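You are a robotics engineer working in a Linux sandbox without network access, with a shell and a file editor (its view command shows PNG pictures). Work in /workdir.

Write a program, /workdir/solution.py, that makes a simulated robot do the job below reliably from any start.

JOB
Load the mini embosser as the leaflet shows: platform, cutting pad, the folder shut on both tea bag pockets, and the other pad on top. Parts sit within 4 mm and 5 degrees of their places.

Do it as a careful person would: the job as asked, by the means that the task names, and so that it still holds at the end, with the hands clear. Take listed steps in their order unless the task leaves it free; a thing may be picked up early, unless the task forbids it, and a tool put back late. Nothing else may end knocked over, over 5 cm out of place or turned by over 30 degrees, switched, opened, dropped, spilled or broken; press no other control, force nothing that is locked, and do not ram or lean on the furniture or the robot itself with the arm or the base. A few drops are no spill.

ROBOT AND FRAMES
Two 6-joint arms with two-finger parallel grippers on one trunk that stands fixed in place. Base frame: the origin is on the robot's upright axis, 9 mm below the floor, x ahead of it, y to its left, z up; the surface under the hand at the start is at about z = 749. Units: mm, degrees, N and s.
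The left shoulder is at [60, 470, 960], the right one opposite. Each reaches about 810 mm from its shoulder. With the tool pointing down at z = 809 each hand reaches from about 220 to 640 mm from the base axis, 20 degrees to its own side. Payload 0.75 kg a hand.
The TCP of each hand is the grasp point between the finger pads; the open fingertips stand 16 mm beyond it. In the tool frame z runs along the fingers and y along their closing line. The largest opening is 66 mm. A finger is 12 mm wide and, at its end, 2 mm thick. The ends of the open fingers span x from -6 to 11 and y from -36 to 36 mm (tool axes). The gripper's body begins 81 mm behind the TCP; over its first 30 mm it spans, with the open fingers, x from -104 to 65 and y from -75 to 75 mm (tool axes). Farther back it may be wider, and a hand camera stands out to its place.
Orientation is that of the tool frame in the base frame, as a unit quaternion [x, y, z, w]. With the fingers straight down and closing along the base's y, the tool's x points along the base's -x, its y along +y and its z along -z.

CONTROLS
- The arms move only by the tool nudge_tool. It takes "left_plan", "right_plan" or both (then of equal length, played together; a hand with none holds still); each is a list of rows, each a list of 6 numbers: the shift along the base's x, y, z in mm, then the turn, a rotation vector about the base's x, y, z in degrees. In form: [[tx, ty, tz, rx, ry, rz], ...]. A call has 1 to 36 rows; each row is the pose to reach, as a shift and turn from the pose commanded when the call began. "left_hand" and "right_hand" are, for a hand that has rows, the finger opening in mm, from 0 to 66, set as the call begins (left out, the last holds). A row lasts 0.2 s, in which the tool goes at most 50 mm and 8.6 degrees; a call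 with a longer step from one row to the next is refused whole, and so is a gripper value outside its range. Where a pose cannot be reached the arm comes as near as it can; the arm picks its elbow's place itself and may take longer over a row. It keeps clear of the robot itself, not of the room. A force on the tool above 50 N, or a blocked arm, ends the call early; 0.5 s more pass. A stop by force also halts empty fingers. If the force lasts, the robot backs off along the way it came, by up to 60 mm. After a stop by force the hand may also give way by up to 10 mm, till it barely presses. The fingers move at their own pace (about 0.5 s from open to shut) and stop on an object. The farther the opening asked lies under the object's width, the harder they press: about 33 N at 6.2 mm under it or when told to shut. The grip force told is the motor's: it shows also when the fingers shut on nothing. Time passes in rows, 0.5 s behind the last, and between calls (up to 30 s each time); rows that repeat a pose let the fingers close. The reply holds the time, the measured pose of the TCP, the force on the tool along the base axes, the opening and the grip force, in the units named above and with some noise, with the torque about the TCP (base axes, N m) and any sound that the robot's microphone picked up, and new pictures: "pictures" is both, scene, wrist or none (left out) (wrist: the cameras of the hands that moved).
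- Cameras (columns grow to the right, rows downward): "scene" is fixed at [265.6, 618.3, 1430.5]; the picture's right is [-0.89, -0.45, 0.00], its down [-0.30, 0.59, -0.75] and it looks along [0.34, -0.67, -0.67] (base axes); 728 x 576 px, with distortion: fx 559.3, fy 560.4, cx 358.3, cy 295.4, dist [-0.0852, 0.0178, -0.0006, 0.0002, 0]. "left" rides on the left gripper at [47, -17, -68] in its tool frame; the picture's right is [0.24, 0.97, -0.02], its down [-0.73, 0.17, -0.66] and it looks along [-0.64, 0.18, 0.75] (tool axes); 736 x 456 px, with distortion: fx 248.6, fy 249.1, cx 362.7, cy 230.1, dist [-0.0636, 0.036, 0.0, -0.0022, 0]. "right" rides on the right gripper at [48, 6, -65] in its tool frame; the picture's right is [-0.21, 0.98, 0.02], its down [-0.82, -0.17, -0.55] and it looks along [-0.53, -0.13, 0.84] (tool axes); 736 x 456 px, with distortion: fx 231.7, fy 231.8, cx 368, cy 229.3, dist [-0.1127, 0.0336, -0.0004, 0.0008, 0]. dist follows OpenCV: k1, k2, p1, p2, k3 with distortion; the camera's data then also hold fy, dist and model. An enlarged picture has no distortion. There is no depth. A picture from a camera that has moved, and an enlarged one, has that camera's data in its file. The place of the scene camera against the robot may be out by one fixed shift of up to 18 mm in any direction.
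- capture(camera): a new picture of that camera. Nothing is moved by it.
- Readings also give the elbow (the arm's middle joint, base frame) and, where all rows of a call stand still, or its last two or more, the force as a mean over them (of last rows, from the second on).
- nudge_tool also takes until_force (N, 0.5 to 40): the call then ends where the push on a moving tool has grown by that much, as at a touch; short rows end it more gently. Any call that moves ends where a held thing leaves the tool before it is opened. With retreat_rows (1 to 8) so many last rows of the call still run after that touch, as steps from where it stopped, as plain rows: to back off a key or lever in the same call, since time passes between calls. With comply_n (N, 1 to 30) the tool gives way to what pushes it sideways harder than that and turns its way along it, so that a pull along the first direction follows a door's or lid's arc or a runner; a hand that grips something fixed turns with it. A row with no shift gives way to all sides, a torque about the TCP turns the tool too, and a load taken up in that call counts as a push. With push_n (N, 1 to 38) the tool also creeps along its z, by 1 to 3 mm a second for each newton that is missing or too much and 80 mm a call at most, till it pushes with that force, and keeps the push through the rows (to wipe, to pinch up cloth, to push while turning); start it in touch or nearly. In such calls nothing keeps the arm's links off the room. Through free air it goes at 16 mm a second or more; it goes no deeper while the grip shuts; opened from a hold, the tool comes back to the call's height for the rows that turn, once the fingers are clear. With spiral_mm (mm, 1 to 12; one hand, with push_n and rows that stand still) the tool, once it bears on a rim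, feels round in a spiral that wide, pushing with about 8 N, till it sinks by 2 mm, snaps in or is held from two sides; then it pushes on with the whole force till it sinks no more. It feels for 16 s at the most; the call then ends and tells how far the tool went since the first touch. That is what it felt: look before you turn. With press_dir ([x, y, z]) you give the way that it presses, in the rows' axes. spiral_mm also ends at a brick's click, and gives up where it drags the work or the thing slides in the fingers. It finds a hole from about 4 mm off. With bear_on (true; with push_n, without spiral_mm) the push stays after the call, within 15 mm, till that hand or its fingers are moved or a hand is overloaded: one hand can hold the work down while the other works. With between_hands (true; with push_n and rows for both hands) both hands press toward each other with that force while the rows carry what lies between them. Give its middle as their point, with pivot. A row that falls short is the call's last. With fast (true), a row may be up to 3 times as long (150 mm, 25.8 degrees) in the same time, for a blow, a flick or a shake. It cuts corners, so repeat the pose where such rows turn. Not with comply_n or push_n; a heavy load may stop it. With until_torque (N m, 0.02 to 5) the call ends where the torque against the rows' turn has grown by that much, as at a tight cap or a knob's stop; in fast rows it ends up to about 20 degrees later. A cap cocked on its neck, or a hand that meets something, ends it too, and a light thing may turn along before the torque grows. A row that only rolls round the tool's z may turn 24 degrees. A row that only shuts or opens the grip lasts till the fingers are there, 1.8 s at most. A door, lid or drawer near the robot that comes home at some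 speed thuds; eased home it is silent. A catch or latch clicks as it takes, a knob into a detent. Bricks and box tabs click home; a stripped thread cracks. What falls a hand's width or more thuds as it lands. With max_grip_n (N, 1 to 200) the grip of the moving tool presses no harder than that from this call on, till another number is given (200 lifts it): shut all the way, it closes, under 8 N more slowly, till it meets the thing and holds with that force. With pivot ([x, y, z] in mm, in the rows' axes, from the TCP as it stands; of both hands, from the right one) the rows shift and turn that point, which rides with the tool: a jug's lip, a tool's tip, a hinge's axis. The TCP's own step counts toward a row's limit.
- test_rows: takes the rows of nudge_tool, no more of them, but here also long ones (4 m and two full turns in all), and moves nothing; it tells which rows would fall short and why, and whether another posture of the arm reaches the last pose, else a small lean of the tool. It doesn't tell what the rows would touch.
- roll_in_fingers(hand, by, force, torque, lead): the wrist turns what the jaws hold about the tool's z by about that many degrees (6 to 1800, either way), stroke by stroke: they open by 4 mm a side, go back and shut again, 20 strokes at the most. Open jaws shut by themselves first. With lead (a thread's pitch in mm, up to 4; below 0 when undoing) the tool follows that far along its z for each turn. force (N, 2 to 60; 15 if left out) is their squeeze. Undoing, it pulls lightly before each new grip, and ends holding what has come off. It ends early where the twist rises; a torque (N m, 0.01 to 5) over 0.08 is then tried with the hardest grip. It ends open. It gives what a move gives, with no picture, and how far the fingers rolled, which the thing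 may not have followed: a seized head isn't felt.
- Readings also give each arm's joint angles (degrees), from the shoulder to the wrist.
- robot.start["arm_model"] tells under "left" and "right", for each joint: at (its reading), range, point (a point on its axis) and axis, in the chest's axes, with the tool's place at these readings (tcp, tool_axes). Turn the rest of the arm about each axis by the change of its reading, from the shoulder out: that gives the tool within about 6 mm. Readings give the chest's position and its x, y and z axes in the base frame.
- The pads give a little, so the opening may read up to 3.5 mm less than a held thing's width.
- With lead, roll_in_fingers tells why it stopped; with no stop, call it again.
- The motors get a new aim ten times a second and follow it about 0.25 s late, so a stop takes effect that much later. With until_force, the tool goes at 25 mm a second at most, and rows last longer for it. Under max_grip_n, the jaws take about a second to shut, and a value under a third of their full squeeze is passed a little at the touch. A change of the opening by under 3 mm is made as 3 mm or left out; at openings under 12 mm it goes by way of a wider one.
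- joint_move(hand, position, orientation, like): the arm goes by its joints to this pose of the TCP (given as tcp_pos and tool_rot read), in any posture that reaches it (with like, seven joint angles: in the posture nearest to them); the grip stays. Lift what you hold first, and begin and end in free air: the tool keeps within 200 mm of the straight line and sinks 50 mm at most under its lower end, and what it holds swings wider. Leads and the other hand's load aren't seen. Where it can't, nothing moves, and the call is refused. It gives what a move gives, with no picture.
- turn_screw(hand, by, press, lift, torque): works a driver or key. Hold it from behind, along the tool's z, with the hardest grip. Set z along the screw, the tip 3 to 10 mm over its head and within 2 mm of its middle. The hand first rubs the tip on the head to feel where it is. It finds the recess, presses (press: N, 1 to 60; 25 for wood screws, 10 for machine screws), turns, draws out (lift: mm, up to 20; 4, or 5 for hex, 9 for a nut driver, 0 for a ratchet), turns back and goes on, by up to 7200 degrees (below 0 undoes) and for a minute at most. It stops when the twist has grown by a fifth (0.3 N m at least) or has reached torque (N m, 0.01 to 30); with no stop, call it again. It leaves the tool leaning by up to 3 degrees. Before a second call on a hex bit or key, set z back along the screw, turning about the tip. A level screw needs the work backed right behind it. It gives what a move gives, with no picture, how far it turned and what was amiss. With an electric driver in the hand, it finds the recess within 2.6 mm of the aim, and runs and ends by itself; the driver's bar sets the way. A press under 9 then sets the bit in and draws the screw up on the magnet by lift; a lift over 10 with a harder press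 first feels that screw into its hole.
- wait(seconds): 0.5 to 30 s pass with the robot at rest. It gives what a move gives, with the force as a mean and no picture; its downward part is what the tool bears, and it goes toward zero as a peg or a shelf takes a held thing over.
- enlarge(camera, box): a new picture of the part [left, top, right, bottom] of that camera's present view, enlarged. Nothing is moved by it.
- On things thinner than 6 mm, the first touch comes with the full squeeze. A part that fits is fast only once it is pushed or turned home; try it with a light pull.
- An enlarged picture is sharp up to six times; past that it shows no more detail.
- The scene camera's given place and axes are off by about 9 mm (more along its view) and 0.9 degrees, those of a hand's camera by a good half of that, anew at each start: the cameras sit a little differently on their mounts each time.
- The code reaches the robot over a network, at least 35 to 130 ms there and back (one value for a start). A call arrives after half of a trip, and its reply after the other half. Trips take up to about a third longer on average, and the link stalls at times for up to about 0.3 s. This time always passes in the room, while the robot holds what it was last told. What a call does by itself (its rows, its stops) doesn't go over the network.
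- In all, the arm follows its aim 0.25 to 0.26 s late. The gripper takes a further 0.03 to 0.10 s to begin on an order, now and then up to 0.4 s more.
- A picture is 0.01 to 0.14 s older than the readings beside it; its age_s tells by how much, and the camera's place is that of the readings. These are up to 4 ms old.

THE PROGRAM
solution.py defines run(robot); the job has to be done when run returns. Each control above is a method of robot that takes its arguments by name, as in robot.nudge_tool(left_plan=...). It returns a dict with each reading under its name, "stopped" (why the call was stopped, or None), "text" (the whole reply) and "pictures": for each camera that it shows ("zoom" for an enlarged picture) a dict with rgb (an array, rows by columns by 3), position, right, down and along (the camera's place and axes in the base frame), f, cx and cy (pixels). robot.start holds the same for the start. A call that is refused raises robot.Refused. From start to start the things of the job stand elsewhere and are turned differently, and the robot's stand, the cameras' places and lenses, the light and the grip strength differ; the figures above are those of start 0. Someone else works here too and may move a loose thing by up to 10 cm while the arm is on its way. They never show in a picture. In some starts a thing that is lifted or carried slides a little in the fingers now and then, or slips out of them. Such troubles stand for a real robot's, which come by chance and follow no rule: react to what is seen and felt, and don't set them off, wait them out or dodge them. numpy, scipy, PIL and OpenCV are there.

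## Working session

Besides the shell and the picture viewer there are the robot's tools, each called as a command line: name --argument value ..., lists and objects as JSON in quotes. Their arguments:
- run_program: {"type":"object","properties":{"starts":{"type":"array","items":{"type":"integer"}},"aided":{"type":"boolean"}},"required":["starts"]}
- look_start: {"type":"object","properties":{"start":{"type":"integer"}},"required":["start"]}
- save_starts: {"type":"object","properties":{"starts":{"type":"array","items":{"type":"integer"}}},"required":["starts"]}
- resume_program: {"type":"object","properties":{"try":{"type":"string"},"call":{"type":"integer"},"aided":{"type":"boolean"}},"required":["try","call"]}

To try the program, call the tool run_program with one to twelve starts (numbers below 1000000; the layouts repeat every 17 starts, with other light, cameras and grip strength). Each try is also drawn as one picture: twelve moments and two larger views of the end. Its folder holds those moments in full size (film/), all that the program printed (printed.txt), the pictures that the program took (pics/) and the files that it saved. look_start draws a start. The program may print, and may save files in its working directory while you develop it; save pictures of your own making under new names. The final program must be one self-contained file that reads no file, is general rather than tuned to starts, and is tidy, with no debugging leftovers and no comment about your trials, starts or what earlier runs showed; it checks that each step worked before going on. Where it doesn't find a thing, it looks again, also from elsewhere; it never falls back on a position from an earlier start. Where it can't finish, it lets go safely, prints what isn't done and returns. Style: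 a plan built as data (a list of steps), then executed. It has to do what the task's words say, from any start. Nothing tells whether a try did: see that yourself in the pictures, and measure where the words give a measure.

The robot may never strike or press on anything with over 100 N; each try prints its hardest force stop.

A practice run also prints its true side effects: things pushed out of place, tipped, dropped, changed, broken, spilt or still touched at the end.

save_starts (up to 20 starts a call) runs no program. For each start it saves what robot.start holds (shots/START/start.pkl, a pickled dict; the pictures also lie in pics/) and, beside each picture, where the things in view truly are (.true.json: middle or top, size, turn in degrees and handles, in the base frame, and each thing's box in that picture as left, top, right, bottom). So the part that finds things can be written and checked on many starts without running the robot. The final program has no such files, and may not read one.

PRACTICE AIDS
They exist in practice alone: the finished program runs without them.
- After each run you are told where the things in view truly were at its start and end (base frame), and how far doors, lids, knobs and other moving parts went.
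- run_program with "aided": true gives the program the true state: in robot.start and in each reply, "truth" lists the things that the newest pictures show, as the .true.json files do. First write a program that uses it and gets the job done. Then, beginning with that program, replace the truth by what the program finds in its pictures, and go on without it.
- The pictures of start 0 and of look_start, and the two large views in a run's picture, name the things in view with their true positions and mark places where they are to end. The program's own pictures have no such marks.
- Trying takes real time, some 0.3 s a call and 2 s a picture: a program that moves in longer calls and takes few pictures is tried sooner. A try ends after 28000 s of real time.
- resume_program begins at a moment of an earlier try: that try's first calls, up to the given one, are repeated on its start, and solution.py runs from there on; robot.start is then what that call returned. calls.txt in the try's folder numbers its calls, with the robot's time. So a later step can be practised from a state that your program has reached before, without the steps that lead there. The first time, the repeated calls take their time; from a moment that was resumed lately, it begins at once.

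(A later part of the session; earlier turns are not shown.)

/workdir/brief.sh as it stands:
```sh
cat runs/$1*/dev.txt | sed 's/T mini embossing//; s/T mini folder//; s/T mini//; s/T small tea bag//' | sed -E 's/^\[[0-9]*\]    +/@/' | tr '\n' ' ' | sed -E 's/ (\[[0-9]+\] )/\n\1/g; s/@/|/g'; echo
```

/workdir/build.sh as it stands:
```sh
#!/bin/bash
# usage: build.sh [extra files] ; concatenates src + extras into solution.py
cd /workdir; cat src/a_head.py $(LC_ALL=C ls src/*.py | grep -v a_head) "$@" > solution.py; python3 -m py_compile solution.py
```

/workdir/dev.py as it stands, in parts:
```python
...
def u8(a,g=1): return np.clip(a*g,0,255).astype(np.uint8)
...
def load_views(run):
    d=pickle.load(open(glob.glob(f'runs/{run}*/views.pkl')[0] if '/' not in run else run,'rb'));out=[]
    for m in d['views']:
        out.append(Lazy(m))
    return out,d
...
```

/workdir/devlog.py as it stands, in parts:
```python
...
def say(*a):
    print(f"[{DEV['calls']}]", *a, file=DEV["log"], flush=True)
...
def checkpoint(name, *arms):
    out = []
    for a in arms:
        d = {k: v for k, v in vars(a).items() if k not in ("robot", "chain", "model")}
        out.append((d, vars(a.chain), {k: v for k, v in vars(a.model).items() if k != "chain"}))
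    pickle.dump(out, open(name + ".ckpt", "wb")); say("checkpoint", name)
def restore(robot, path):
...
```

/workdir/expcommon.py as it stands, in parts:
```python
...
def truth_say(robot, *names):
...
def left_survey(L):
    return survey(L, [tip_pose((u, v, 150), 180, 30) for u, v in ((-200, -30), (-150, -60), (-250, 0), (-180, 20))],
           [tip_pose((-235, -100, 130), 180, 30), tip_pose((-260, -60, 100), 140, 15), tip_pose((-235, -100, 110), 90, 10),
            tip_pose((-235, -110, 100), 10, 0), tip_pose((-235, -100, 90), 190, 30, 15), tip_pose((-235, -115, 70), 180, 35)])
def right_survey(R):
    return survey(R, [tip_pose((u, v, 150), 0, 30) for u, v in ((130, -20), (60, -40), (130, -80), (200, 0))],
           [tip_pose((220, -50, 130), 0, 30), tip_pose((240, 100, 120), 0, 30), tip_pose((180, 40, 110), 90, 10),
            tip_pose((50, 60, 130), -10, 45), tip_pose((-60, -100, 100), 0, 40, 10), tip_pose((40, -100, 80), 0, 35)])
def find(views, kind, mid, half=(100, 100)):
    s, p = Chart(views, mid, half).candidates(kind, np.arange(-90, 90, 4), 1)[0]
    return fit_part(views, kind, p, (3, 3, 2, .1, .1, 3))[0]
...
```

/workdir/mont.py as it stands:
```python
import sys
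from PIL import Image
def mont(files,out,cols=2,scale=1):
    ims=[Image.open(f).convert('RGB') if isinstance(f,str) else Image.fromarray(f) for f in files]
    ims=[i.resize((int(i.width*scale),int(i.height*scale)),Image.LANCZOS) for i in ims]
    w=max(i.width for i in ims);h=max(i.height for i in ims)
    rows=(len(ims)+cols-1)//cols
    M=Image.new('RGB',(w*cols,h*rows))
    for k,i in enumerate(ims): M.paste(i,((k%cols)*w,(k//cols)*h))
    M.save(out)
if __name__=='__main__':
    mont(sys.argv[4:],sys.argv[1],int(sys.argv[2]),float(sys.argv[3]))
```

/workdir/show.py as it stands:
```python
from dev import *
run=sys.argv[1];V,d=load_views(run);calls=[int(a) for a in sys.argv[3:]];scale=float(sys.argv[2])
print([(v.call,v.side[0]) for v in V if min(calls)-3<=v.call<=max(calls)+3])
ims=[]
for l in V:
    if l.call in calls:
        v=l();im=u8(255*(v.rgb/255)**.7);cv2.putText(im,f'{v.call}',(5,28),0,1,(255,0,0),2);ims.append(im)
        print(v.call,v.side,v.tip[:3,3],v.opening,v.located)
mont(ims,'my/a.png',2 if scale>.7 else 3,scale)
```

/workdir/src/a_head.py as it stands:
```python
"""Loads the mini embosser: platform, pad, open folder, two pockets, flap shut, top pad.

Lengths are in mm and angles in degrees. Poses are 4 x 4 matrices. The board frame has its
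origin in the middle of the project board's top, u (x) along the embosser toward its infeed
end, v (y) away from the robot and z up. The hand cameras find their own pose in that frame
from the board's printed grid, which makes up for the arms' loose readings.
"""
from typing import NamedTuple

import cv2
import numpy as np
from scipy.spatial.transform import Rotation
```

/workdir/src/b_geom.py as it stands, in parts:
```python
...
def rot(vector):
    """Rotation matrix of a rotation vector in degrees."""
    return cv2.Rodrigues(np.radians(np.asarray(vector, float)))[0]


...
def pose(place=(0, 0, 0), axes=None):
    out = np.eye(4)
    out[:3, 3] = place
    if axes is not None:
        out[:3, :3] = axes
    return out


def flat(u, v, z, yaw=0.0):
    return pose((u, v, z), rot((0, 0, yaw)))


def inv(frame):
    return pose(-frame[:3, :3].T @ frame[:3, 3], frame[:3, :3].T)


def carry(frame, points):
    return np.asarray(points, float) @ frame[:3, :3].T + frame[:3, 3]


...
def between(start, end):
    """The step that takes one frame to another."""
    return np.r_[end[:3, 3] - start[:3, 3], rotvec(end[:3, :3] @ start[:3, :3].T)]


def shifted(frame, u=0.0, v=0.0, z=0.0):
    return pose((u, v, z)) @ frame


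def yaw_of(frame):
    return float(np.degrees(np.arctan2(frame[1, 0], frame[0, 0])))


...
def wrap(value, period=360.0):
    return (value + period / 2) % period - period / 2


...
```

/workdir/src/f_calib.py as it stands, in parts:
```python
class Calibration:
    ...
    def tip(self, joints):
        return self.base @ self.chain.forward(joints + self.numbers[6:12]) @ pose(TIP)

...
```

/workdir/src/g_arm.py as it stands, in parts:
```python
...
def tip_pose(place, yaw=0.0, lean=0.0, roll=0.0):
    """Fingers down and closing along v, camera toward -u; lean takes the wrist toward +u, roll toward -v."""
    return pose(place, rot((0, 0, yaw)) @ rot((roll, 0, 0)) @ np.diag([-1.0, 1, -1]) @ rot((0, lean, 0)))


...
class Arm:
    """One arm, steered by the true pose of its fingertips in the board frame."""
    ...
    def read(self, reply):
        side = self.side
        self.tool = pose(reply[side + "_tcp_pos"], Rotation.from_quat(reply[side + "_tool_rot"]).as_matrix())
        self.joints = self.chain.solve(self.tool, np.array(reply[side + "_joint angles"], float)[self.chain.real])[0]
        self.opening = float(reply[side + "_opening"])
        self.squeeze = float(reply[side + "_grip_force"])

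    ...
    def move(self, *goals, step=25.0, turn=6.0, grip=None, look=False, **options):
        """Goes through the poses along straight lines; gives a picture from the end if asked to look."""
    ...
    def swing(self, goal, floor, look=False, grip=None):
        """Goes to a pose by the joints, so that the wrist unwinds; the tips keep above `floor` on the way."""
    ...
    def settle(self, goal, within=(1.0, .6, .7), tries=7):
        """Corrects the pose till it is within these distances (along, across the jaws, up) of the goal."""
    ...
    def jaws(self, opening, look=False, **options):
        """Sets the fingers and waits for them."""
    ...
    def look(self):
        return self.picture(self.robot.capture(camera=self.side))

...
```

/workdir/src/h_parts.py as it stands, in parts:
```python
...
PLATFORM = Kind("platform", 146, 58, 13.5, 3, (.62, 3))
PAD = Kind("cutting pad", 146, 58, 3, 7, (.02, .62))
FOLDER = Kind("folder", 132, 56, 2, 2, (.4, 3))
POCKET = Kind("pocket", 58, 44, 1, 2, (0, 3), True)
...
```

```bash
cd /workdir && grep -v "left True" runs/010_start0/dev.txt | cut -c1-150 | tail -32; sed -n 8,39p exp4.py | cut -c1-200
```

```text
[25]    T mini embossing folder [-235. -109.   13.] -179.0 0 
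[25]    T mini folder flap [-235. -159.   33.]   135.4
[27]    T mini embossing folder [-235. -109.   13.] -179.0 0 
[27]    T mini folder flap [-234. -162.   29.]   146.9
[29]    T mini embossing folder [-235. -108.   13.] -179.0 0 
[29]    T mini folder flap [-234. -149.   40.]   112.3
[31]    T mini embossing folder [-235. -108.   13.] -179.0 0 
[31]    T mini folder flap [-234. -152.   38.]   119.7
[40]    T mini embossing folder [-234. -107.   13.] -180.0 0 
[40]    T mini folder flap [-234. -145.   41.]   106.1
[41] 52.2 6.5
[42] 52.2 6.3
[43]    T mini embossing folder [-234. -113.   13.] -180.0 0 
[43]    T mini folder flap [-234. -115.   24.]   16.5
[44] !! stopped in row 7 (left hand): the held thing left the tool; the commanded pose is now the measured one []
[44] Traceback (most recent call last):
  File "solution.py", line 934, in dev_run
    try: body(Logged(robot))
         ~~~~^^^^^^^^^^^^^^^
  File "solution.py", line 1011, in body
    L.move(shifted(L.tip, z=25), step=5, look=True); say(L.opening, L.squeeze)
    ~~~~~~^^^^^^^^^^^^^^^^^^^^^^^^^^^^^^^^^^^^^^^^^
  File "solution.py", line 671, in move
    return self.follow(path, grip, look, **options)
           ~~~~~~~~~~~^^^^^^^^^^^^^^^^^^^^^^^^^^^^^
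  File "solution.py", line 704, in follow
    reply = self.send(commands, grip, look, **options)
  File "solution.py", line 732, in send
    raise Trouble(f"the {side} arm was stopped: {reply['stopped']}")
<run_path>.Trouble: the left arm was stopped: stopped in row 7 (left hand): the held thing left the tool; the commanded pose is now the measured one

[44] cpu 2.798161581
    F[2, 3] = 14
    say('F', F[:3, 3], yaw_of(F))
    yaw = 0 if flipped else 180
    def finger(y, z, roll, lean=30):
        Rr = rot((-roll, 0, 0))
        return F @ pose(np.array([0, y, z]) - Rr @ (0, 33, 0), Rr @ tip_pose((0, 0, 0), yaw, lean)[:3, :3])
    def arc(phi, r=50, roll=20):
        p = np.array([0, 28.5, 1]) + rot((phi, 0, 0)) @ (0, r, -3)
        return finger(p[1], p[2], roll)
    L.move(finger(92, 15, 20)); L.settle(finger(92, 15, 20)); L.look()
    L.move(finger(92, -8, 20), step=8); L.settle(finger(92, -8, 20)); L.look()
    L.move(finger(82, -8, 20), step=4); L.settle(finger(82, -8, 20)); L.look()
    truth_say(robot, 'folder')
    L.move(arc(0, 52), arc(10, 51), arc(20), arc(30), arc(45), step=5, look=True)
    truth_say(robot, 'folder')
    L.move(arc(35), step=5, look=True)
    truth_say(robot, 'folder')
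    L.move(arc(45), arc(60, roll=20), arc(70, 40, 12), step=5, look=True)
    truth_say(robot, 'folder')
    L.move(arc(70, 20, 12), finger(34, 2, 12), finger(34, -8, 12), step=5, look=True)
    truth_say(robot, 'folder')
    L.move(finger(35, -2, 0), step=5, look=True);L.settle(finger(35, -2, 0))
    truth_say(robot, 'folder')
    L.jaws(0, True, max_grip_n=6); say(L.opening, L.squeeze)
    L.jaws(0, True); say(L.opening, L.squeeze)
    truth_say(robot, 'folder')
    L.move(shifted(L.tip, z=25), step=5, look=True); say(L.opening, L.squeeze)
    truth_say(robot, 'folder')
    L.move(finger(35, -1, 0), step=5, look=True);L.jaws(66, True)
    truth_say(robot, 'folder')
    L.move(shifted(L.tip, z=80), step=10, look=True)
    truth_say(robot, 'folder')
```

```bash
cd /workdir
cat > exp10.py <<'E'
def level(P, z, period=180): return flat(P[0, 3], P[1, 3], z, wrap(yaw_of(P), period))
def turned(*vs):
    out = np.eye(4)
    for v in vs: out = out @ pose((0, 0, 0), rot(v))
    return out
def take(robot, R, kind, P, du, depth, lean, to, op=66):
    g = P @ tip_pose((du, 0, -depth), 0, lean)
    R.move(shifted(R.tip, z=max(0, 80 - R.tip[2, 3])), shifted(g, z=70), grip=op)
    v = R.move(shifted(g, z=depth + 35), look=True)
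    P = level(find([v], kind, P[:3, 3], (60, 50) if kind is POCKET else (100, 60)), P[2, 3]); g = P @ tip_pose((du, 0, -depth), 0, lean)
    R.move(shifted(g, z=depth + 9), step=8); R.settle(shifted(g, z=depth + 9), (2, 1, 2))
    R.move(g, step=5); R.settle(g, (2, 1, .7), tries=5); a = R.tip
    r = robot.nudge_tool(right_plan=[[0] * 6], right_hand=to); R.read(r)
    say(kind.name, P[:3, 3], 'open', R.opening, R.squeeze, 'tip', between(g, R.tip))
    G = inv(P) @ R.tip
    R.move(shifted(g, z=60), look=True)
    return tip_pose((G[0, 3], 0, -depth), 0, lean)
def put(robot, R, kind, T, G, drop, op=66, over=(10, 0, 26)):
    g = T @ G
    R.move(shifted(g, *over), look=True)
    R.move(shifted(g, z=drop + 8), step=8); R.settle(shifted(g, z=drop + 8), (2, .7, 2)); R.look()
    R.move(shifted(g, z=drop), step=5); R.settle(shifted(g, z=drop), tries=4); R.look(); a = R.tip
    say('held'); truth_say(robot, kind.name)
    r = robot.nudge_tool(right_plan=[[0] * 6], right_hand=op); R.read(r)
    say('put', between(g, a), R.opening)
    R.move(shifted(g, 0, over[1] / 3, 35), step=10, look=True)
    truth_say(robot, kind.name, 'folder')
def first_part(robot):
    L, R = Arm(robot, 'left'), Arm(robot, 'right')
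    lv = left_survey(L)
    L.swing(tip_pose((-350, -60, 200), 150, 10), 150)
    vs = right_survey(R)
    P = level(find(vs, PLATFORM, (230, 100, 13.5), (150, 60)), 13.5)
    put(robot, R, PLATFORM, flat(15, 75, 43.7), take(robot, R, PLATFORM, P, 15, 4, 42, 50), 1)
    P = level(find(vs, PAD, (220, 3, 13), (100, 50)), 13)
    put(robot, R, PAD, flat(15, 75, 46.7), take(robot, R, PAD, P, 0, 3.5, 42, 57.3), 3)
    R.move(tip_pose((120, -60, 130), 0, 40))
    checkpoint('pad', L, R)
    return L, R
FLAP_GRIP = turned((-90, 0, 0)) @ tip_pose((30, 2, 36), 0, 50)     # from the hinge, flap flat
def folder_part(robot, L, R):
    v = L.swing(tip_pose((-235, -100, 90), 180, 30), 120, look=True)
    F = level(find([v], FOLDER, (-235, -115, 14)), 14); say(F[:3, 3], yaw_of(F))
    T = {t['name']: t for t in robot.start['truth']}
    side = -1 if abs(wrap(T['mini embossing folder']['yaw'] - T['grey project board']['yaw'])) > 90 else 1
    def scoop(inside, z, lean=56, op=24):
        axes = (tip_pose((0, 0, 0), 160, lean) @ flat(0, 0, 0, 90))[:3, :3]
        return F @ pose(np.array([-66 + inside, 12 * side, z]) - axes @ (0, op / 2, 0), axes)
    L.swing(scoop(-10, 45), 90, look=True, grip=24)
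    L.move(scoop(-10, 2)); L.settle(scoop(-10, 2), (3, 2, 2))
    L.move(scoop(-10, -10), step=5); L.settle(scoop(-10, -10), (3, 2, 1))
    L.move(scoop(9, -10), step=4, look=True); say('under', between(scoop(9, -10), L.tip)); truth_say(robot, 'folder')
    L.jaws(0, True); say('pinched', L.opening); truth_say(robot, 'folder')
    p = carry(inv(F), L.tip[:3, 3])
    G = tip_pose((p[0], p[1], -1), 160, 90) @ flat(0, 0, 0, 90)
    if side < 0: G = flat(0, 0, 0, 180) @ G
    L.move(scoop(15, 35, 65), scoop(20, 75, 65), step=8, look=True); say('lifted', L.opening, (L.tip @ inv(G))[:3, 3]); truth_say(robot, 'folder')
    H = pose((-90, -115, 65)) @ turned((0, 7, 0), (65, 0, 0)) if side > 0 else pose((-50, -80, 90)) @ turned((0, 0, -90), (0, -55, 0))
    L.move(shifted(H @ G, z=15), H @ G, look=True); L.settle(H @ G, (3, 3, 3))
    H = L.tip @ inv(G); say('offered', L.opening, H[:3, 3], carry(H, (0, 57, -1)), L.joints); truth_say(robot, 'folder')
    g = H @ pose((0, 28.5, 1)) @ FLAP_GRIP
    R.swing(g @ pose((0, 0, -60)), 130, grip=40, look=True)
    R.move(g, step=15); R.settle(g, (1.5, 1.5, 1.5)); R.look(); say('handover', between(g, R.tip), R.joints)
    R.jaws(0); L.jaws(30); say(R.opening, R.squeeze, between(g, R.tip)); truth_say(robot, 'folder')
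    L.move(L.tip @ pose((0, 0, -60)), look=True)
    L.swing(tip_pose((-300, -60, 150), 150, 20), 120)
    truth_say(robot, 'folder')
    checkpoint('handed', L, R)
S = flat(15, 75, 48.7)
def hinge(y, z, x=0, phi=90): return S @ pose((x, y, z), rot((phi, 0, 0))) @ FLAP_GRIP
def lay_part(robot, L, R):
    R.move(hinge(-150, 50, 15), hinge(-60, 44, 8), look=True); say('before')
    truth_say(robot, 'folder', 'pad')
    R.move(hinge(5, 44, 4), hinge(20, 33, 3), hinge(28, 15, 2), step=8, look=True); say('swept')
    truth_say(robot, 'folder', 'pad')
    R.move(hinge(28.5, 7), step=4); R.settle(hinge(28.5, 7), tries=4); R.look(); say('low')
    truth_say(robot, 'folder', 'pad')
    R.jaws(14, True); say('free')
    truth_say(robot, 'folder')
    R.move(R.tip @ pose((0, 0, -50)), step=10, look=True); say('away')
    truth_say(robot, 'folder')
    checkpoint('laid', L, R)
def pocket_part(robot, L, R):
    for x, u in ((-31.4, -75), (31.4, 40)):
        R.move(shifted(R.tip, 0, -60, 10))
        v = R.move(tip_pose((u, -110, 70), 0, 38), look=True, grip=54)
        P = level(find([v], POCKET, (u, -110, 11), (60, 50)), 11)
        G = take(robot, R, POCKET, P, 0, 2.7, 38, 43.2, 54)
        put(robot, R, POCKET, S @ pose((x, -22, 1), rot((22, 0, 0))) @ pose((0, 22, 0)), G, 4.5, 49, (5, -45, 20))
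    checkpoint('filled', L, R)
def body(robot):
    L, R = restore(robot, '/workdir/runs/017_start1/pad.ckpt')
    robot.start['truth'] = pickle.load(open('/workdir/runs/017_start1/views.pkl', 'rb'))['start']['truth']
    folder_part(robot, L, R); lay_part(robot, L, R); pocket_part(robot, L, R)
E
./build.sh devlog.py expcommon.py exp10.py
```

```text
(no output)
```

resume_program --try "017_start1" --call 55 --aided true

```text
start 1: the program ran to its end; ended at 243 s after 79 calls; force stops 0; side effects: none; picture: runs/024_start1/film.png
truly, at the start (base frame, mm): mini platform middle [488.0, -397.0, 752.0], turned -93.0 degrees; mini cutting pad middle [387.0, -361.0, 757.0], turned -94.0 degrees; mini embossing folder middle [292.0, 102.0, 758.0], turned -89.0 degrees; small tea bag pocket middle [291.0, -60.0, 756.0], turned -88.0 degrees; small tea bag pocket middle [284.0, -175.0, 756.0], turned -96.0 degrees; mini cutting pad middle [284.0, -355.0, 757.0], turned -92.0 degrees; mini crank middle [455.0, -53.0, 811.0], turned to -0.0 degrees (shut 0.0, open 360.0); mini folder flap middle [349.0, 103.0, 758.0], turned to 180.0 degrees (shut 0.0, open 180.0); mini embosser middle [475.0, -83.0, 794.0], turned -93.0 degrees; mini roller middle [476.0, -61.0, 764.0], turned to -0.0 degrees (shut 0.0, open 360.0); grey project board middle [396.0, -141.0, 745.0], turned -93.0 degrees; leaflet middle [700.0, -87.0, 866.0], turned -103.0 degrees
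truly, at the end (base frame, mm): mini platform middle [469.0, -160.0, 782.0], turned -93.0 degrees; mini cutting pad middle [468.0, -159.0, 790.0], turned -95.0 degrees; mini embossing folder middle [507.0, -163.0, 785.0], turned -96.0 degrees; small tea bag pocket middle [346.0, -79.0, 746.0], turned -95.0 degrees; small tea bag pocket middle [467.0, -191.0, 799.0], turned -94.0 degrees; mini cutting pad middle [284.0, -355.0, 757.0], turned -92.0 degrees; grey project board middle [396.0, -141.0, 745.0], turned -93.0 degrees; mini folder flap middle [552.0, -168.0, 751.0], turned to 176.0 degrees (shut 0.0, open 180.0); mini embosser middle [474.0, -83.0, 794.0], turned -93.0 degrees; mini crank middle [455.0, -53.0, 811.0], turned to -0.1 degrees (shut 0.0, open 360.0); mini roller middle [476.0, -61.0, 764.0], turned to -0.1 degrees (shut 0.0, open 360.0); leaflet middle [700.0, -87.0, 866.0], turned -103.0 degrees
truly, parts that move: mini crank turns from 0 (shut) to 360 (open) degrees: -0 at the start, -0.1 to -0 on the way, -0.1 at the end; mini folder flap turns from 0 (shut) to 180 (open) degrees: 180 at the start, 93.5 to 180 on the way, 176 at the end; mini roller turns from 0 (shut) to 360 (open) degrees: -0 at the start, -0.1 to -0 on the way, -0.1 at the end
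```

```bash
cd /workdir && ./brief.sh 024
```

```text
[1] [-237.53 -116.56   14.  ] 4.07917133410264
[6] under [ 0.26  0.1   0.33  0.15 -0.23 -0.22] |folder [-237. -117.   13.] 4.0 0  |flap [-241.  -60.   13.]   180.0
[8] pinched 8.1 |folder [-233. -116.   16.] 4.0 5  |flap [-237.  -59.   21.]   180.0
[10] lifted 1.0 [-234.31 -117.4    76.61] |folder [-230. -117.   73.] 6.0 25  |flap [-233.  -60.   81.]   180.0
[13] offered 1.0 [ -89.78 -114.32   65.85] [-83.84 -89.26 116.71] [  44.07   36.87  107.72  100.63   55.61 -114.69] |folder [ -85. -114.   64.] 0.0 65  |flap [-79. -89. 115.]   180.0
[17] handover [-0.58  0.48  0.42 -0.28  0.36 -0.12] [ 34.14  25.12 117.58  85.7   56.14  72.27]
[19] 1.0 32.7 [-0.8   0.76  0.52 -0.28  0.36 -0.12] |folder [ -85. -114.   64.] 0.0 65  |flap [-79. -89. 115.]   180.0 |folder [ -85. -114.   64.] 0.0 65  |flap [-79. -89. 115.]   180.0
[24] checkpoint handed
[25] before |cutting pad [15. 75. 45.] -1.0 0  |folder [29. 17. 62.] 0.0 90  |cutting pad [ 220. -101.   12.] 1.0 0  |flap [ 28.  16. 119.]   180.0
[27] swept |cutting pad [15. 76. 45.] -1.0 0  |folder [24. 77. 56.] -1.0 14  |cutting pad [ 220. -101.   12.] 1.0 0  |flap [ 23. 106.  92.]   103.7
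[31] low |cutting pad [15. 76. 45.] -1.0 0  |folder [21. 75. 50.] -1.0 3  |cutting pad [ 220. -101.   12.] 1.0 0  |flap [ 21. 105.  82.]   93.5
[33] free |folder [20. 73. 48.] 0.0 0  |flap [ 21. 105.  78.]   93.8
[35] away |folder [20. 73. 48.] 0.0 0  |flap [ 21. 105.  78.]   93.8
[36] checkpoint laid
[46] pocket [ -89.51 -108.64   11.  ] open 43.1 0.0 tip [-1.51  0.36  0.69  0.28  0.32  0.55]
[54] held |pocket [-59. -53.   1.] -2.0 0  |pocket [  40. -110.   11.] -3.0 0 
[56] put [ 0.48  0.03  4.83  0.07  0.16 -0.09] 49.0 |folder [ 16. 113.  41.] -3.0 40  |pocket [-59. -53.   1.] -2.0 0  |pocket [  40. -110.   11.] -3.0 0  |flap [ 19. 157.   6.]   176.0
[65] pocket [  40.34 -109.91   11.  ] open 43.3 0.6 tip [-0.03 -0.76 -0.5   0.05  0.08  0.35]
[75] held |pocket [-59. -53.   1.] -2.0 0  |pocket [46. 73. 64.] -1.0 22 
[77] put [-0.08  0.26  4.19  0.09  0.09 -0.15] 49.1 |folder [ 16. 112.  40.] -3.0 40  |pocket [-59. -53.   1.] -2.0 0  |pocket [46. 74. 54.] -1.0 19  |flap [ 19. 157.   6.]   176.0
[79] checkpoint filled
[79] cpu 4.386479105 
```

```bash
cd /workdir; python3 show.py 024 .66 35 37 47 48 49 50 51 52 53
```

```text
[(33, 'r'), (35, 'r'), (38, 'r'), (40, 'r'), (47, 'r'), (48, 'r'), (51, 'r'), (54, 'r')]
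35 right [ 83.56 103.21 121.57] 14.0 True
47 right [ -90.36 -109.44   68.69] 43.1 True
48 right [-11.99  29.77  72.56] 43.0 True
51 right [-18.49  74.71  68.64] 43.0 True
```

View /workdir/my/a.png

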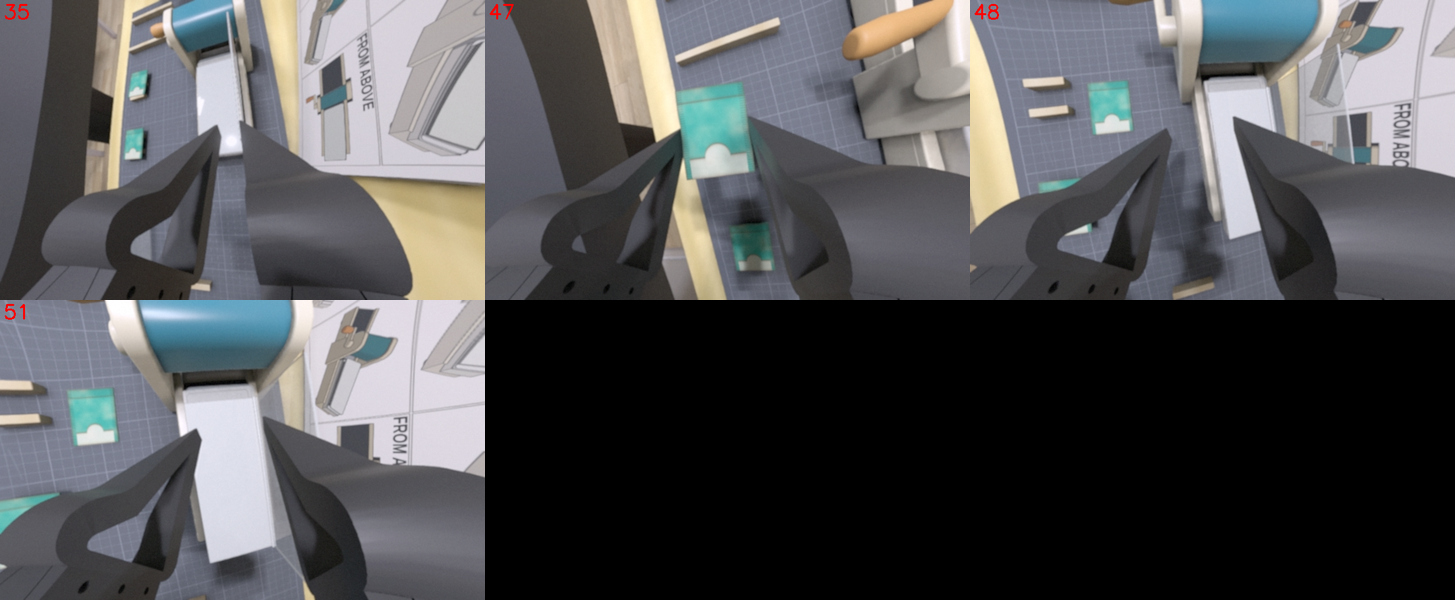

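```bash
cd /workdir && sed -n 89,93p runs/024_start1/calls.txt; cat > exp9.py <<'E'
def body(robot):
    L, R = restore(robot, '/workdir/runs/024_start1/laid.ckpt')
    robot.start['truth'] = pickle.load(open('/workdir/runs/017_start1/views.pkl', 'rb'))['start']['truth']
    g = S @ pose((-31.4, -22, 1), rot((22, 0, 0))) @ pose((0, 22, 0)) @ tip_pose((0, 0, -2.7), 0, 38)
    R.move(shifted(R.tip, 0, -70, 10)); R.move(shifted(g, 0, -45, 5))
    for y in range(-24, 20, 3):
        R.move(shifted(g, 0, y, 5), step=4, look=y in (-12, 0)); say(y, between(g, R.tip)[:3]); truth_say(robot, 'folder')
E
./build.sh devlog.py expcommon.py exp10.py exp9.py
```

```text
89 177.8 s capture
90 180.2 s nudge_tool
91 180.4 s capture
92 182.2 s nudge_tool
93 185.6 s nudge_tool
```

resume_program --try "024_start1" --call 91 --aided true

```text
start 1: the program ran to its end; ended at 206 s after 32 calls; force stops 0; side effects: mini flap is still touched; picture: runs/025_start1/film.png
truly, at the start (base frame, mm): mini platform middle [488.0, -397.0, 752.0], turned -93.0 degrees; mini cutting pad middle [387.0, -361.0, 757.0], turned -94.0 degrees; mini embossing folder middle [292.0, 102.0, 758.0], turned -89.0 degrees; small tea bag pocket middle [291.0, -60.0, 756.0], turned -88.0 degrees; small tea bag pocket middle [284.0, -175.0, 756.0], turned -96.0 degrees; mini cutting pad middle [284.0, -355.0, 757.0], turned -92.0 degrees; mini crank middle [455.0, -53.0, 811.0], turned to -0.0 degrees (shut 0.0, open 360.0); mini folder flap middle [349.0, 103.0, 758.0], turned to 180.0 degrees (shut 0.0, open 180.0); mini embosser middle [475.0, -83.0, 794.0], turned -93.0 degrees; mini roller middle [476.0, -61.0, 764.0], turned to -0.0 degrees (shut 0.0, open 360.0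); grey project board middle [396.0, -141.0, 745.0], turned -93.0 degrees; leaflet middle [700.0, -87.0, 866.0], turned -103.0 degrees
truly, at the end (base frame, mm): mini platform middle [469.0, -160.0, 782.0], turned -93.0 degrees; mini cutting pad middle [471.0, -160.0, 790.0], turned -94.0 degrees; mini embossing folder middle [468.0, -165.0, 793.0], turned -93.0 degrees; small tea bag pocket middle [293.0, -45.0, 756.0], turned -98.0 degrees; small tea bag pocket middle [284.0, -175.0, 756.0], turned -96.0 degrees; mini cutting pad middle [284.0, -355.0, 757.0], turned -92.0 degrees; mini folder flap middle [503.0, -167.0, 822.0], turned to 100.1 degrees (shut 0.0, open 180.0); mini embosser middle [474.0, -83.0, 794.0], turned -93.0 degrees; mini crank middle [455.0, -53.0, 811.0], turned to -0.1 degrees (shut 0.0, open 360.0); mini roller middle [476.0, -61.0, 764.0], turned to -0.1 degrees (shut 0.0, open 360.0); grey project board middle [396.0, -141.0, 745.0], turned -93.0 degrees; leaflet middle [700.0, -87.0, 866.0], turned -103.0 degrees
truly, parts that move: mini crank turns from 0 (shut) to 360 (open) degrees: -0 at the start, -0.1 to -0 on the way, -0.1 at the end; mini folder flap turns from 0 (shut) to 180 (open) degrees: 180 at the start, 93.5 to 180 on the way, 100.1 at the end; mini roller turns from 0 (shut) to 360 (open) degrees: -0 at the start, -0.1 to -0 on the way, -0.1 at the end
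```

```bash
cd /workdir && ./brief.sh 025
```

```text
[3] -24 [  0.63 -25.76   5.38] |folder [20. 73. 48.] 0.0 0  |flap [ 21. 105.  78.]   93.8
[5] -21 [  0.67 -21.58   5.09] |folder [20. 73. 48.] 0.0 0  |flap [ 21. 105.  78.]   93.8
[7] -18 [  0.31 -17.5    5.95] |folder [20. 73. 48.] 0.0 0  |flap [ 21. 105.  78.]   93.8
[9] -15 [ -1.13 -16.03   4.78] |folder [20. 73. 48.] 0.0 0  |flap [ 21. 105.  78.]   93.8
[11] -12 [  0.34 -11.87   4.65] |folder [20. 73. 48.] 0.0 0  |flap [ 21. 105.  78.]   93.8
[13] -9 [-1.29 -8.55  6.18] |folder [20. 73. 48.] 0.0 0  |flap [ 21. 105.  78.]   93.8
[15] -6 [-0.5  -6.42  4.06] |folder [20. 73. 48.] 0.0 0  |flap [ 21. 105.  78.]   93.8
[17] -3 [ 0.48 -3.57  4.3 ] |folder [20. 73. 48.] 0.0 0  |flap [ 21. 105.  78.]   93.8
[19] 0 [ 0.39 -0.29  5.35] |folder [20. 73. 48.] 0.0 0  |flap [ 21. 105.  78.]   93.8
[21] 3 [-0.32  3.51  5.26] |folder [20. 73. 48.] 0.0 0  |flap [ 21. 105.  78.]   93.8
[23] 6 [-0.27  6.32  5.31] |folder [20. 73. 48.] 0.0 0  |flap [ 21. 105.  78.]   93.8
[25] 9 [-0.64  9.16  5.43] |folder [20. 73. 48.] 0.0 0  |flap [ 21. 105.  78.]   93.8
[27] 12 [ 0.47 11.66  4.3 ] |folder [20. 73. 48.] 0.0 0  |flap [ 21. 105.  78.]   93.8
[29] 15 [ 0.54 15.42  4.94] |folder [20. 73. 48.] 0.0 0  |flap [ 20. 107.  77.]   97.4
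[31] 18 [ 0.18 18.09  5.44] |folder [20. 73. 48.] 0.0 0  |flap [ 20. 108.  77.]   100.1
[32] cpu 0.550952737 
```

```bash
cd /workdir && sed -i 's/R.move(shifted(g, 0, -45, 5))/R.move(shifted(g, 0, -45, 5), grip=43)/; s/range(-24, 20, 3)/range(-18, 16, 2)/' exp9.py && ./build.sh devlog.py expcommon.py exp10.py exp9.py; cat > t.py <<'E'
from dev import *
V,d=load_views('024_start1')
for c,n,r in d['replies']:
    if 46<c<57 and 'right_tcp_pos' in r: print(c,r['t'],r['right_tcp_pos'],r['right_force'],r['right_grip_force'],[(t['name'][5:],t.get('now'),t.get('tilt')) for t in r.get('truth',[]) if 'fold' in t['name']])
E
python3 t.py
```

```text
47 199.4 [288.9, -55.4, 825.7] [1.3, 2.7, -6.4] 0.0 [('embossing folder', None, 0), ('folder flap', 93.8, None)]
48 202.3 [420.7, -141.8, 828.3] [-9.5, -4.5, 4.7] 0.1 [('embossing folder', None, 0), ('folder flap', 93.8, None)]
49 204.8 [465.7, -137.2, 826.5] [-10.6, -4.3, 3.7] 0.1 [('embossing folder', None, 0), ('folder flap', 93.8, None)]
50 206.2 [465.9, -137.9, 824.3] [2.5, 3.4, 3.8] 0.1 [('embossing folder', None, 0), ('folder flap', 93.8, None)]
52 208.0 [466.5, -138.6, 816.2] [2.4, 2.6, 2.7] 0.0 [('embossing folder', None, 0), ('folder flap', 94.5, None)]
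53 208.9 [465.6, -138.9, 815.9] [3.3, 2.2, 2.7] 0.0 [('embossing folder', None, 0), ('folder flap', 94.6, None)]
56 211.1 [466.6, -138.4, 816.9] [0.4, -0.6, 2.7] 0.1 [('embossing folder', None, 0), ('folder flap', 180.0, None)]
```

resume_program --try "024_start1" --call 91 --aided true

```text
start 1: the program ran to its end; ended at 208 s after 36 calls; force stops 0; side effects: mini folder is still touched; picture: runs/026_start1/film.png
truly, at the start (base frame, mm): mini platform middle [488.0, -397.0, 752.0], turned -93.0 degrees; mini cutting pad middle [387.0, -361.0, 757.0], turned -94.0 degrees; mini embossing folder middle [292.0, 102.0, 758.0], turned -89.0 degrees; small tea bag pocket middle [291.0, -60.0, 756.0], turned -88.0 degrees; small tea bag pocket middle [284.0, -175.0, 756.0], turned -96.0 degrees; mini cutting pad middle [284.0, -355.0, 757.0], turned -92.0 degrees; mini crank middle [455.0, -53.0, 811.0], turned to -0.0 degrees (shut 0.0, open 360.0); mini folder flap middle [349.0, 103.0, 758.0], turned to 180.0 degrees (shut 0.0, open 180.0); mini embosser middle [475.0, -83.0, 794.0], turned -93.0 degrees; mini roller middle [476.0, -61.0, 764.0], turned to -0.0 degrees (shut 0.0, open 360.0); grey project board middle [396.0, -141.0, 745.0], turned -93.0 degrees; leaflet middle [700.0, -87.0, 866.0], turned -103.0 degrees
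truly, at the end (base frame, mm): mini platform middle [469.0, -160.0, 782.0], turned -93.0 degrees; mini cutting pad middle [469.0, -159.0, 790.0], turned -93.0 degrees; mini embossing folder middle [476.0, -167.0, 793.0], turned -96.0 degrees; small tea bag pocket middle [293.0, -45.0, 756.0], turned -98.0 degrees; small tea bag pocket middle [284.0, -175.0, 756.0], turned -96.0 degrees; mini cutting pad middle [284.0, -355.0, 757.0], turned -92.0 degrees; mini folder flap middle [511.0, -171.0, 822.0], turned to 100.9 degrees (shut 0.0, open 180.0); mini embosser middle [474.0, -83.0, 794.0], turned -93.0 degrees; mini crank middle [455.0, -53.0, 811.0], turned to -0.2 degrees (shut 0.0, open 360.0); mini roller middle [476.0, -61.0, 764.0], turned to -0.2 degrees (shut 0.0, open 360.0); grey project board middle [396.0, -141.0, 745.0], turned -93.0 degrees; leaflet middle [700.0, -87.0, 866.0], turned -103.0 degrees
truly, parts that move: mini crank turns from 0 (shut) to 360 (open) degrees: -0 at the start, -0.2 to -0 on the way, -0.2 at the end; mini folder flap turns from 0 (shut) to 180 (open) degrees: 180 at the start, 93.8 to 180 on the way, 100.9 at the end; mini roller turns from 0 (shut) to 360 (open) degrees: -0 at the start, -0.2 to -0 on the way, -0.2 at the end
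```

```bash
cd /workdir && ./brief.sh 026
```

```text
[3] -18 [  0.52 -18.62   5.9 ] |folder [20. 73. 48.] 0.0 0  |flap [ 21. 105.  78.]   93.8
[5] -16 [  0.   -16.77   5.79] |folder [20. 73. 48.] 0.0 0  |flap [ 21. 105.  78.]   93.8
[7] -14 [ -0.54 -14.53   5.9 ] |folder [20. 73. 48.] 0.0 0  |flap [ 21. 105.  78.]   93.8
[9] -12 [ -0.72 -12.38   4.09] |folder [20. 73. 48.] 0.0 0  |flap [ 21. 105.  78.]   93.8
[11] -10 [-0.43 -9.43  5.9 ] |folder [20. 73. 48.] 0.0 0  |flap [ 21. 105.  78.]   93.8
[13] -8 [-0.63 -8.16  5.75] |folder [20. 73. 48.] 0.0 0  |flap [ 21. 105.  78.]   93.8
[15] -6 [-0.65 -4.66  5.14] |folder [20. 73. 48.] 0.0 0  |flap [ 21. 105.  78.]   93.8
[17] -4 [ 0.88 -3.32  4.84] |folder [22. 74. 48.] -1.0 0  |flap [ 22. 106.  78.]   93.8
[19] -2 [ 0.77 -3.33  5.01] |folder [22. 75. 48.] 0.0 0  |flap [ 22. 107.  78.]   93.8
[21] 0 [-0.21  0.68  4.99] |folder [22. 76. 48.] -1.0 0  |flap [ 22. 108.  78.]   93.8
[23] 2 [0.02 1.89 5.  ] |folder [22. 76. 48.] -2.0 0  |flap [ 23. 108.  78.]   93.8
[25] 4 [-0.31  4.07  4.99] |folder [22. 78. 48.] -2.0 0  |flap [ 23. 111.  78.]   94.8
[27] 6 [0.13 6.23 5.15] |folder [22. 79. 48.] -3.0 0  |flap [ 23. 111.  78.]   94.8
[29] 8 [1.05 7.16 4.93] |folder [22. 80. 48.] -2.0 0  |flap [ 23. 113.  78.]   95.9
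[31] 10 [ 0.6  11.27  5.08] |folder [22. 80. 48.] -3.0 0  |flap [ 24. 115.  77.]   98.8
[33] 12 [ 0.15 11.27  4.91] |folder [22. 80. 48.] -3.0 0  |flap [ 24. 115.  77.]   99.3
[35] 14 [ 0.71 13.6   5.11] |folder [22. 81. 48.] -3.0 0  |flap [ 24. 116.  77.]   100.9
[36] cpu 0.625580605 
```

```bash
cd /workdir
cat > exp9.py <<'E'
def body(robot):
    L, R = restore(robot, '/workdir/runs/024_start1/filled.ckpt')
    robot.start['truth'] = pickle.load(open('/workdir/runs/017_start1/views.pkl', 'rb'))['start']['truth']
    P = flat(-59, -53, 1)
    for depth, lean in ((1, 30), (2.5, 30), (4, 30), (2.5, 15), (2.5, 38)):
        v = R.move(tip_pose((P[0, 3], P[1, 3], 60), 0, lean), look=True, grip=54)
        P = level(find([v], POCKET, (P[0, 3], P[1, 3], 1), (60, 50)), 1)
        g = P @ tip_pose((0, 0, -depth), 0, lean)
        R.move(shifted(g, z=depth + 6), step=8); R.settle(shifted(g, z=depth + 6), (2, 1, 1))
        R.move(g, step=3); say(depth, lean, P[:3, 3], 'tip', R.tip[:3, 3])
        R.jaws(42, True); say(R.opening, R.squeeze)
        R.move(shifted(g, z=depth + 25), step=8, look=True); say(R.opening, R.squeeze); truth_say(robot, 'pocket')
        R.move(shifted(g, z=depth + 3), step=8); R.jaws(54)
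E
./build.sh devlog.py expcommon.py exp10.py exp9.py
```

```text
(no output)
```

resume_program --try "024_start1" --call 134 --aided true

```text
start 1: the program ran to its end; ended at 331 s after 50 calls; force stops 0; side effects: none; picture: runs/027_start1/film.png
truly, at the start (base frame, mm): mini platform middle [488.0, -397.0, 752.0], turned -93.0 degrees; mini cutting pad middle [387.0, -361.0, 757.0], turned -94.0 degrees; mini embossing folder middle [292.0, 102.0, 758.0], turned -89.0 degrees; small tea bag pocket middle [291.0, -60.0, 756.0], turned -88.0 degrees; small tea bag pocket middle [284.0, -175.0, 756.0], turned -96.0 degrees; mini cutting pad middle [284.0, -355.0, 757.0], turned -92.0 degrees; mini crank middle [455.0, -53.0, 811.0], turned to -0.0 degrees (shut 0.0, open 360.0); mini folder flap middle [349.0, 103.0, 758.0], turned to 180.0 degrees (shut 0.0, open 180.0); mini embosser middle [475.0, -83.0, 794.0], turned -93.0 degrees; mini roller middle [476.0, -61.0, 764.0], turned to -0.0 degrees (shut 0.0, open 360.0); grey project board middle [396.0, -141.0, 745.0], turned -93.0 degrees; leaflet middle [700.0, -87.0, 866.0], turned -103.0 degrees
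truly, at the end (base frame, mm): mini platform middle [469.0, -160.0, 782.0], turned -93.0 degrees; mini cutting pad middle [468.0, -159.0, 790.0], turned -95.0 degrees; mini embossing folder middle [507.0, -163.0, 785.0], turned -96.0 degrees; small tea bag pocket middle [350.0, -90.0, 746.0], turned -96.0 degrees; small tea bag pocket middle [467.0, -191.0, 799.0], turned -94.0 degrees; mini cutting pad middle [284.0, -355.0, 757.0], turned -92.0 degrees; grey project board middle [396.0, -141.0, 745.0], turned -93.0 degrees; mini crank middle [455.0, -52.0, 811.0], turned to -0.2 degrees (shut 0.0, open 360.0); mini embosser middle [474.0, -83.0, 794.0], turned -93.0 degrees; mini roller middle [476.0, -60.0, 764.0], turned to -0.2 degrees (shut 0.0, open 360.0); mini folder flap middle [552.0, -168.0, 750.0], turned to 175.8 degrees (shut 0.0, open 180.0); leaflet middle [700.0, -87.0, 866.0], turned -103.0 degrees
truly, parts that move: mini crank turns from 0 (shut) to 360 (open) degrees: -0 at the start, -0.2 to -0 on the way, -0.2 at the end; mini folder flap turns from 0 (shut) to 180 (open) degrees: 180 at the start, 93.8 to 180 on the way, 175.8 at the end; mini roller turns from 0 (shut) to 360 (open) degrees: -0 at the start, -0.2 to -0 on the way, -0.2 at the end
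```

```bash
cd /workdir && ./brief.sh 027
```

```text
[4] 1 30 [-59.01 -53.44   1.  ] tip [-60.16 -52.16   2.85]
[5] 41.9 0.5
[6] 41.9 0.6 |pocket [-58. -53.  29.] -2.0 9  |pocket [46. 74. 54.] -1.0 19 
[13] 2.5 30 [-55.3  -55.59   1.  ] tip [-55.64 -54.32   2.82]
[14] 41.9 0.2
[15] 41.6 0.0 |pocket [-56. -55.   1.] -3.0 0  |pocket [46. 74. 54.] -1.0 19 
[23] 4 30 [-56.13 -55.27   1.  ] tip [-58.69 -53.54   2.98]
[24] 41.9 1.0
[25] 41.9 0.5 |pocket [-54. -56.  27.] -4.0 10  |pocket [46. 74. 54.] -1.0 19 
[33] 2.5 15 [-53.12 -54.65   1.  ] tip [-53.13 -54.72   1.63]
[34] 42.1 1.0
[35] 41.9 0.0 |pocket [-53. -52.   1.] -5.0 0  |pocket [46. 74. 54.] -1.0 19 
[45] 2.5 38 [-51.62 -48.49   1.  ] tip [-54.95 -46.33   3.6 ]
[46] 41.9 0.7
[47] 41.9 0.4 |pocket [-46. -50.  26.] -3.0 13  |pocket [46. 74. 54.] -1.0 18 
[50] cpu 2.6217866180000002 
```

```bash
cd /workdir
cat > t.py <<'E'
from dev import *
ims=[]
for run,calls in(('027',(5,6,14,15,25,47)),('024',(47,66,67))):
    V,d=load_views(run)
    for l in V:
        if l.call in calls:
            v=l();im=u8(255*(v.rgb/255)**.7)[100:300,240:460];im=cv2.resize(im,None,fx=2,fy=2,interpolation=cv2.INTER_CUBIC);cv2.putText(im,f'{run} {v.call}',(5,28),0,1,(255,0,0),2);ims.append(im)
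mont(ims,'my/a.png',3,.8)
E
python3 t.py
```

```text
(no output)
```

View /workdir/my/a.png

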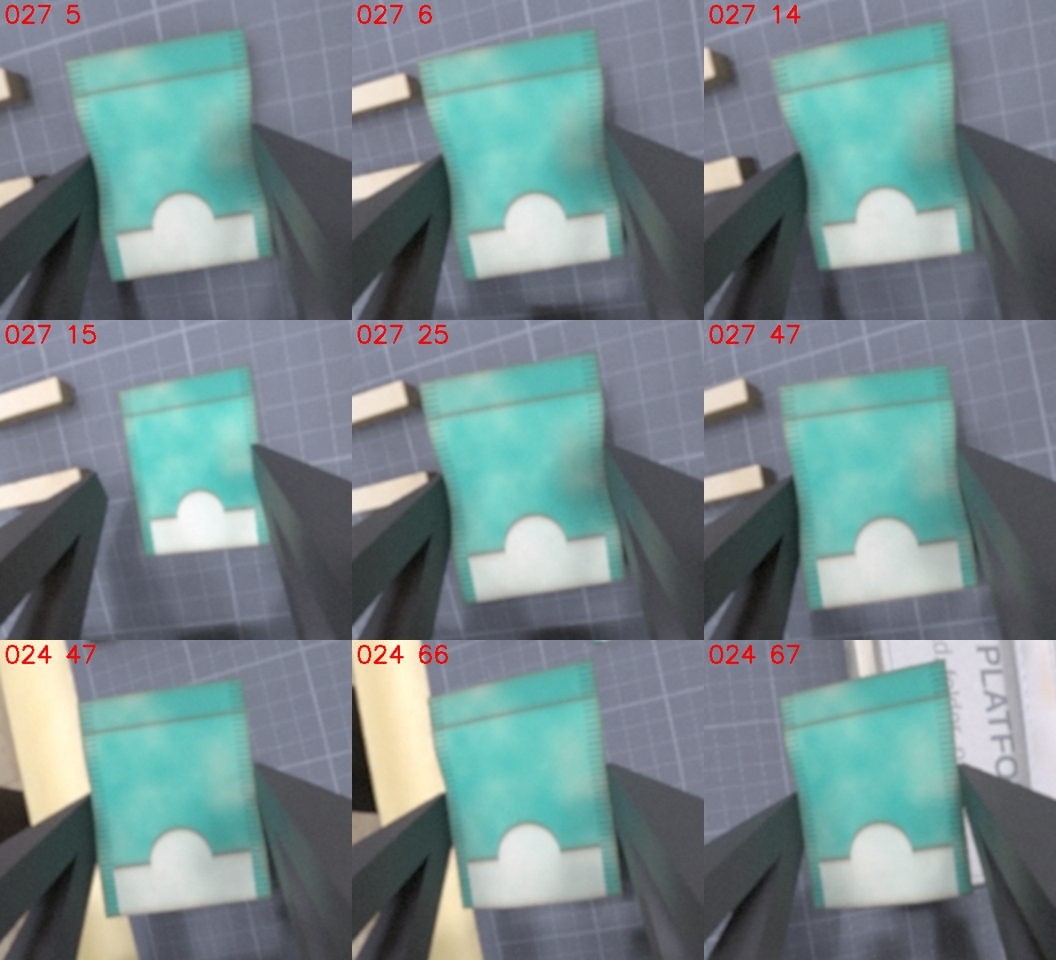

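```bash
cd /workdir && cat > exp11.py <<'E'
HEEL = pose((5.6, 0, -.15))
def grasp(du, depth, lean): return tip_pose((du, 0, -depth), 0, lean) @ HEEL
def take(robot, R, kind, P, du, depth, lean, to, op=66):
    g = P @ grasp(du, depth, lean)
    R.move(shifted(R.tip, z=max(0, 70 - R.tip[2, 3])), shifted(g, z=60), grip=op)
    v = R.move(shifted(g, z=depth + 30), look=True)
    P = level(find([v], kind, P[:3, 3], (60, 50) if kind is POCKET else (100, 60)), P[2, 3]); g = P @ grasp(du, depth, lean)
    R.move(shifted(g, z=depth + 6), step=8); R.settle(shifted(g, z=depth + 6), (2, 1, 2))
    R.move(g, step=5); R.settle(g, (2, 1, .7), tries=5); a = R.tip
    r = robot.nudge_tool(right_plan=[[0] * 6], right_hand=to); R.read(r)
    say(kind.name, P[:3, 3], 'open', R.opening, R.squeeze, 'tip', between(g, R.tip))
    G = inv(P) @ R.tip
    R.move(shifted(g, z=50), look=True)
    return tip_pose((G[0, 3], 0, G[2, 3]), 0, lean)
def pocket_part(robot, L, R):
    for x, u in ((-31.4, -75), (31.4, 40)):
        R.move(shifted(R.tip, 0, -60, 10))
        v = R.move(tip_pose((u, -110, 70), 0, 35), look=True, grip=54)
        P = level(find([v], POCKET, (u, -110, 11), (60, 50)), 11)
        G = take(robot, R, POCKET, P, 1, 4, 35, 42.4, 54)
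        put(robot, R, POCKET, S @ pose((x, -22, 1), rot((30, 0, 0))) @ pose((0, 22, 0)), G, 6, 47, (5, -45, 15))
    checkpoint('filled', L, R)
def shut_part(robot, L, R):
    def at(phi, s):
        axes = tip_pose((0, 0, 0), 0, 40, np.clip(phi - 95, 15, 55))[:3, :3]
        return S @ pose(np.array([20, 28.5, 1]) + rot((phi, 0, 0)) @ (0, 56.5, -1) - axes @ (0, -8, -s), axes)
    R.move(shifted(at(92, -25), 0, -40, 5), at(92, -25), grip=16, look=True); R.settle(at(92, -25), (3, 2, 3))
    R.move(at(92, 18), step=8, look=True); say('caged'); truth_say(robot, 'folder')
    R.move(at(105, 18), at(120, 18), step=5, look=True); say(120); truth_say(robot, 'folder')
    R.move(at(135, 18), at(150, 18), step=5, look=True); say(150); truth_say(robot, 'folder')
    R.move(at(160, 12), at(170, 4), step=5, look=True); say(170); truth_say(robot, 'folder')
    R.move(shifted(at(173, 0), 0, -15, 0), step=4, look=True); say('out'); truth_say(robot, 'folder', 'pocket', 'pad')
    R.move(shifted(R.tip, 10, -20, 40)); R.move(tip_pose((40, 60, 110), 0, 42), grip=66, look=True)
    checkpoint('shut', L, R)
def top_part(robot, L, R):
    put(robot, R, PAD, flat(15, 75, 55.7), take(robot, R, PAD, flat(220, -100, 13), 2, 5.5, 42, 57.3), 3)
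    R.move(shifted(R.tip, 40, -20, 40), look=True); truth_say(robot, 'folder', 'pocket', 'pad', 'platform')
def body(robot):
    global S
    L, R = restore(robot, '/workdir/runs/024_start1/laid.ckpt')
    robot.start['truth'] = pickle.load(open('/workdir/runs/017_start1/views.pkl', 'rb'))['start']['truth']
    S = flat(20, 73, 48.7)
    pocket_part(robot, L, R); shut_part(robot, L, R); top_part(robot, L, R)
E
./build.sh devlog.py expcommon.py exp10.py exp11.py
```

```text
(no output)
```

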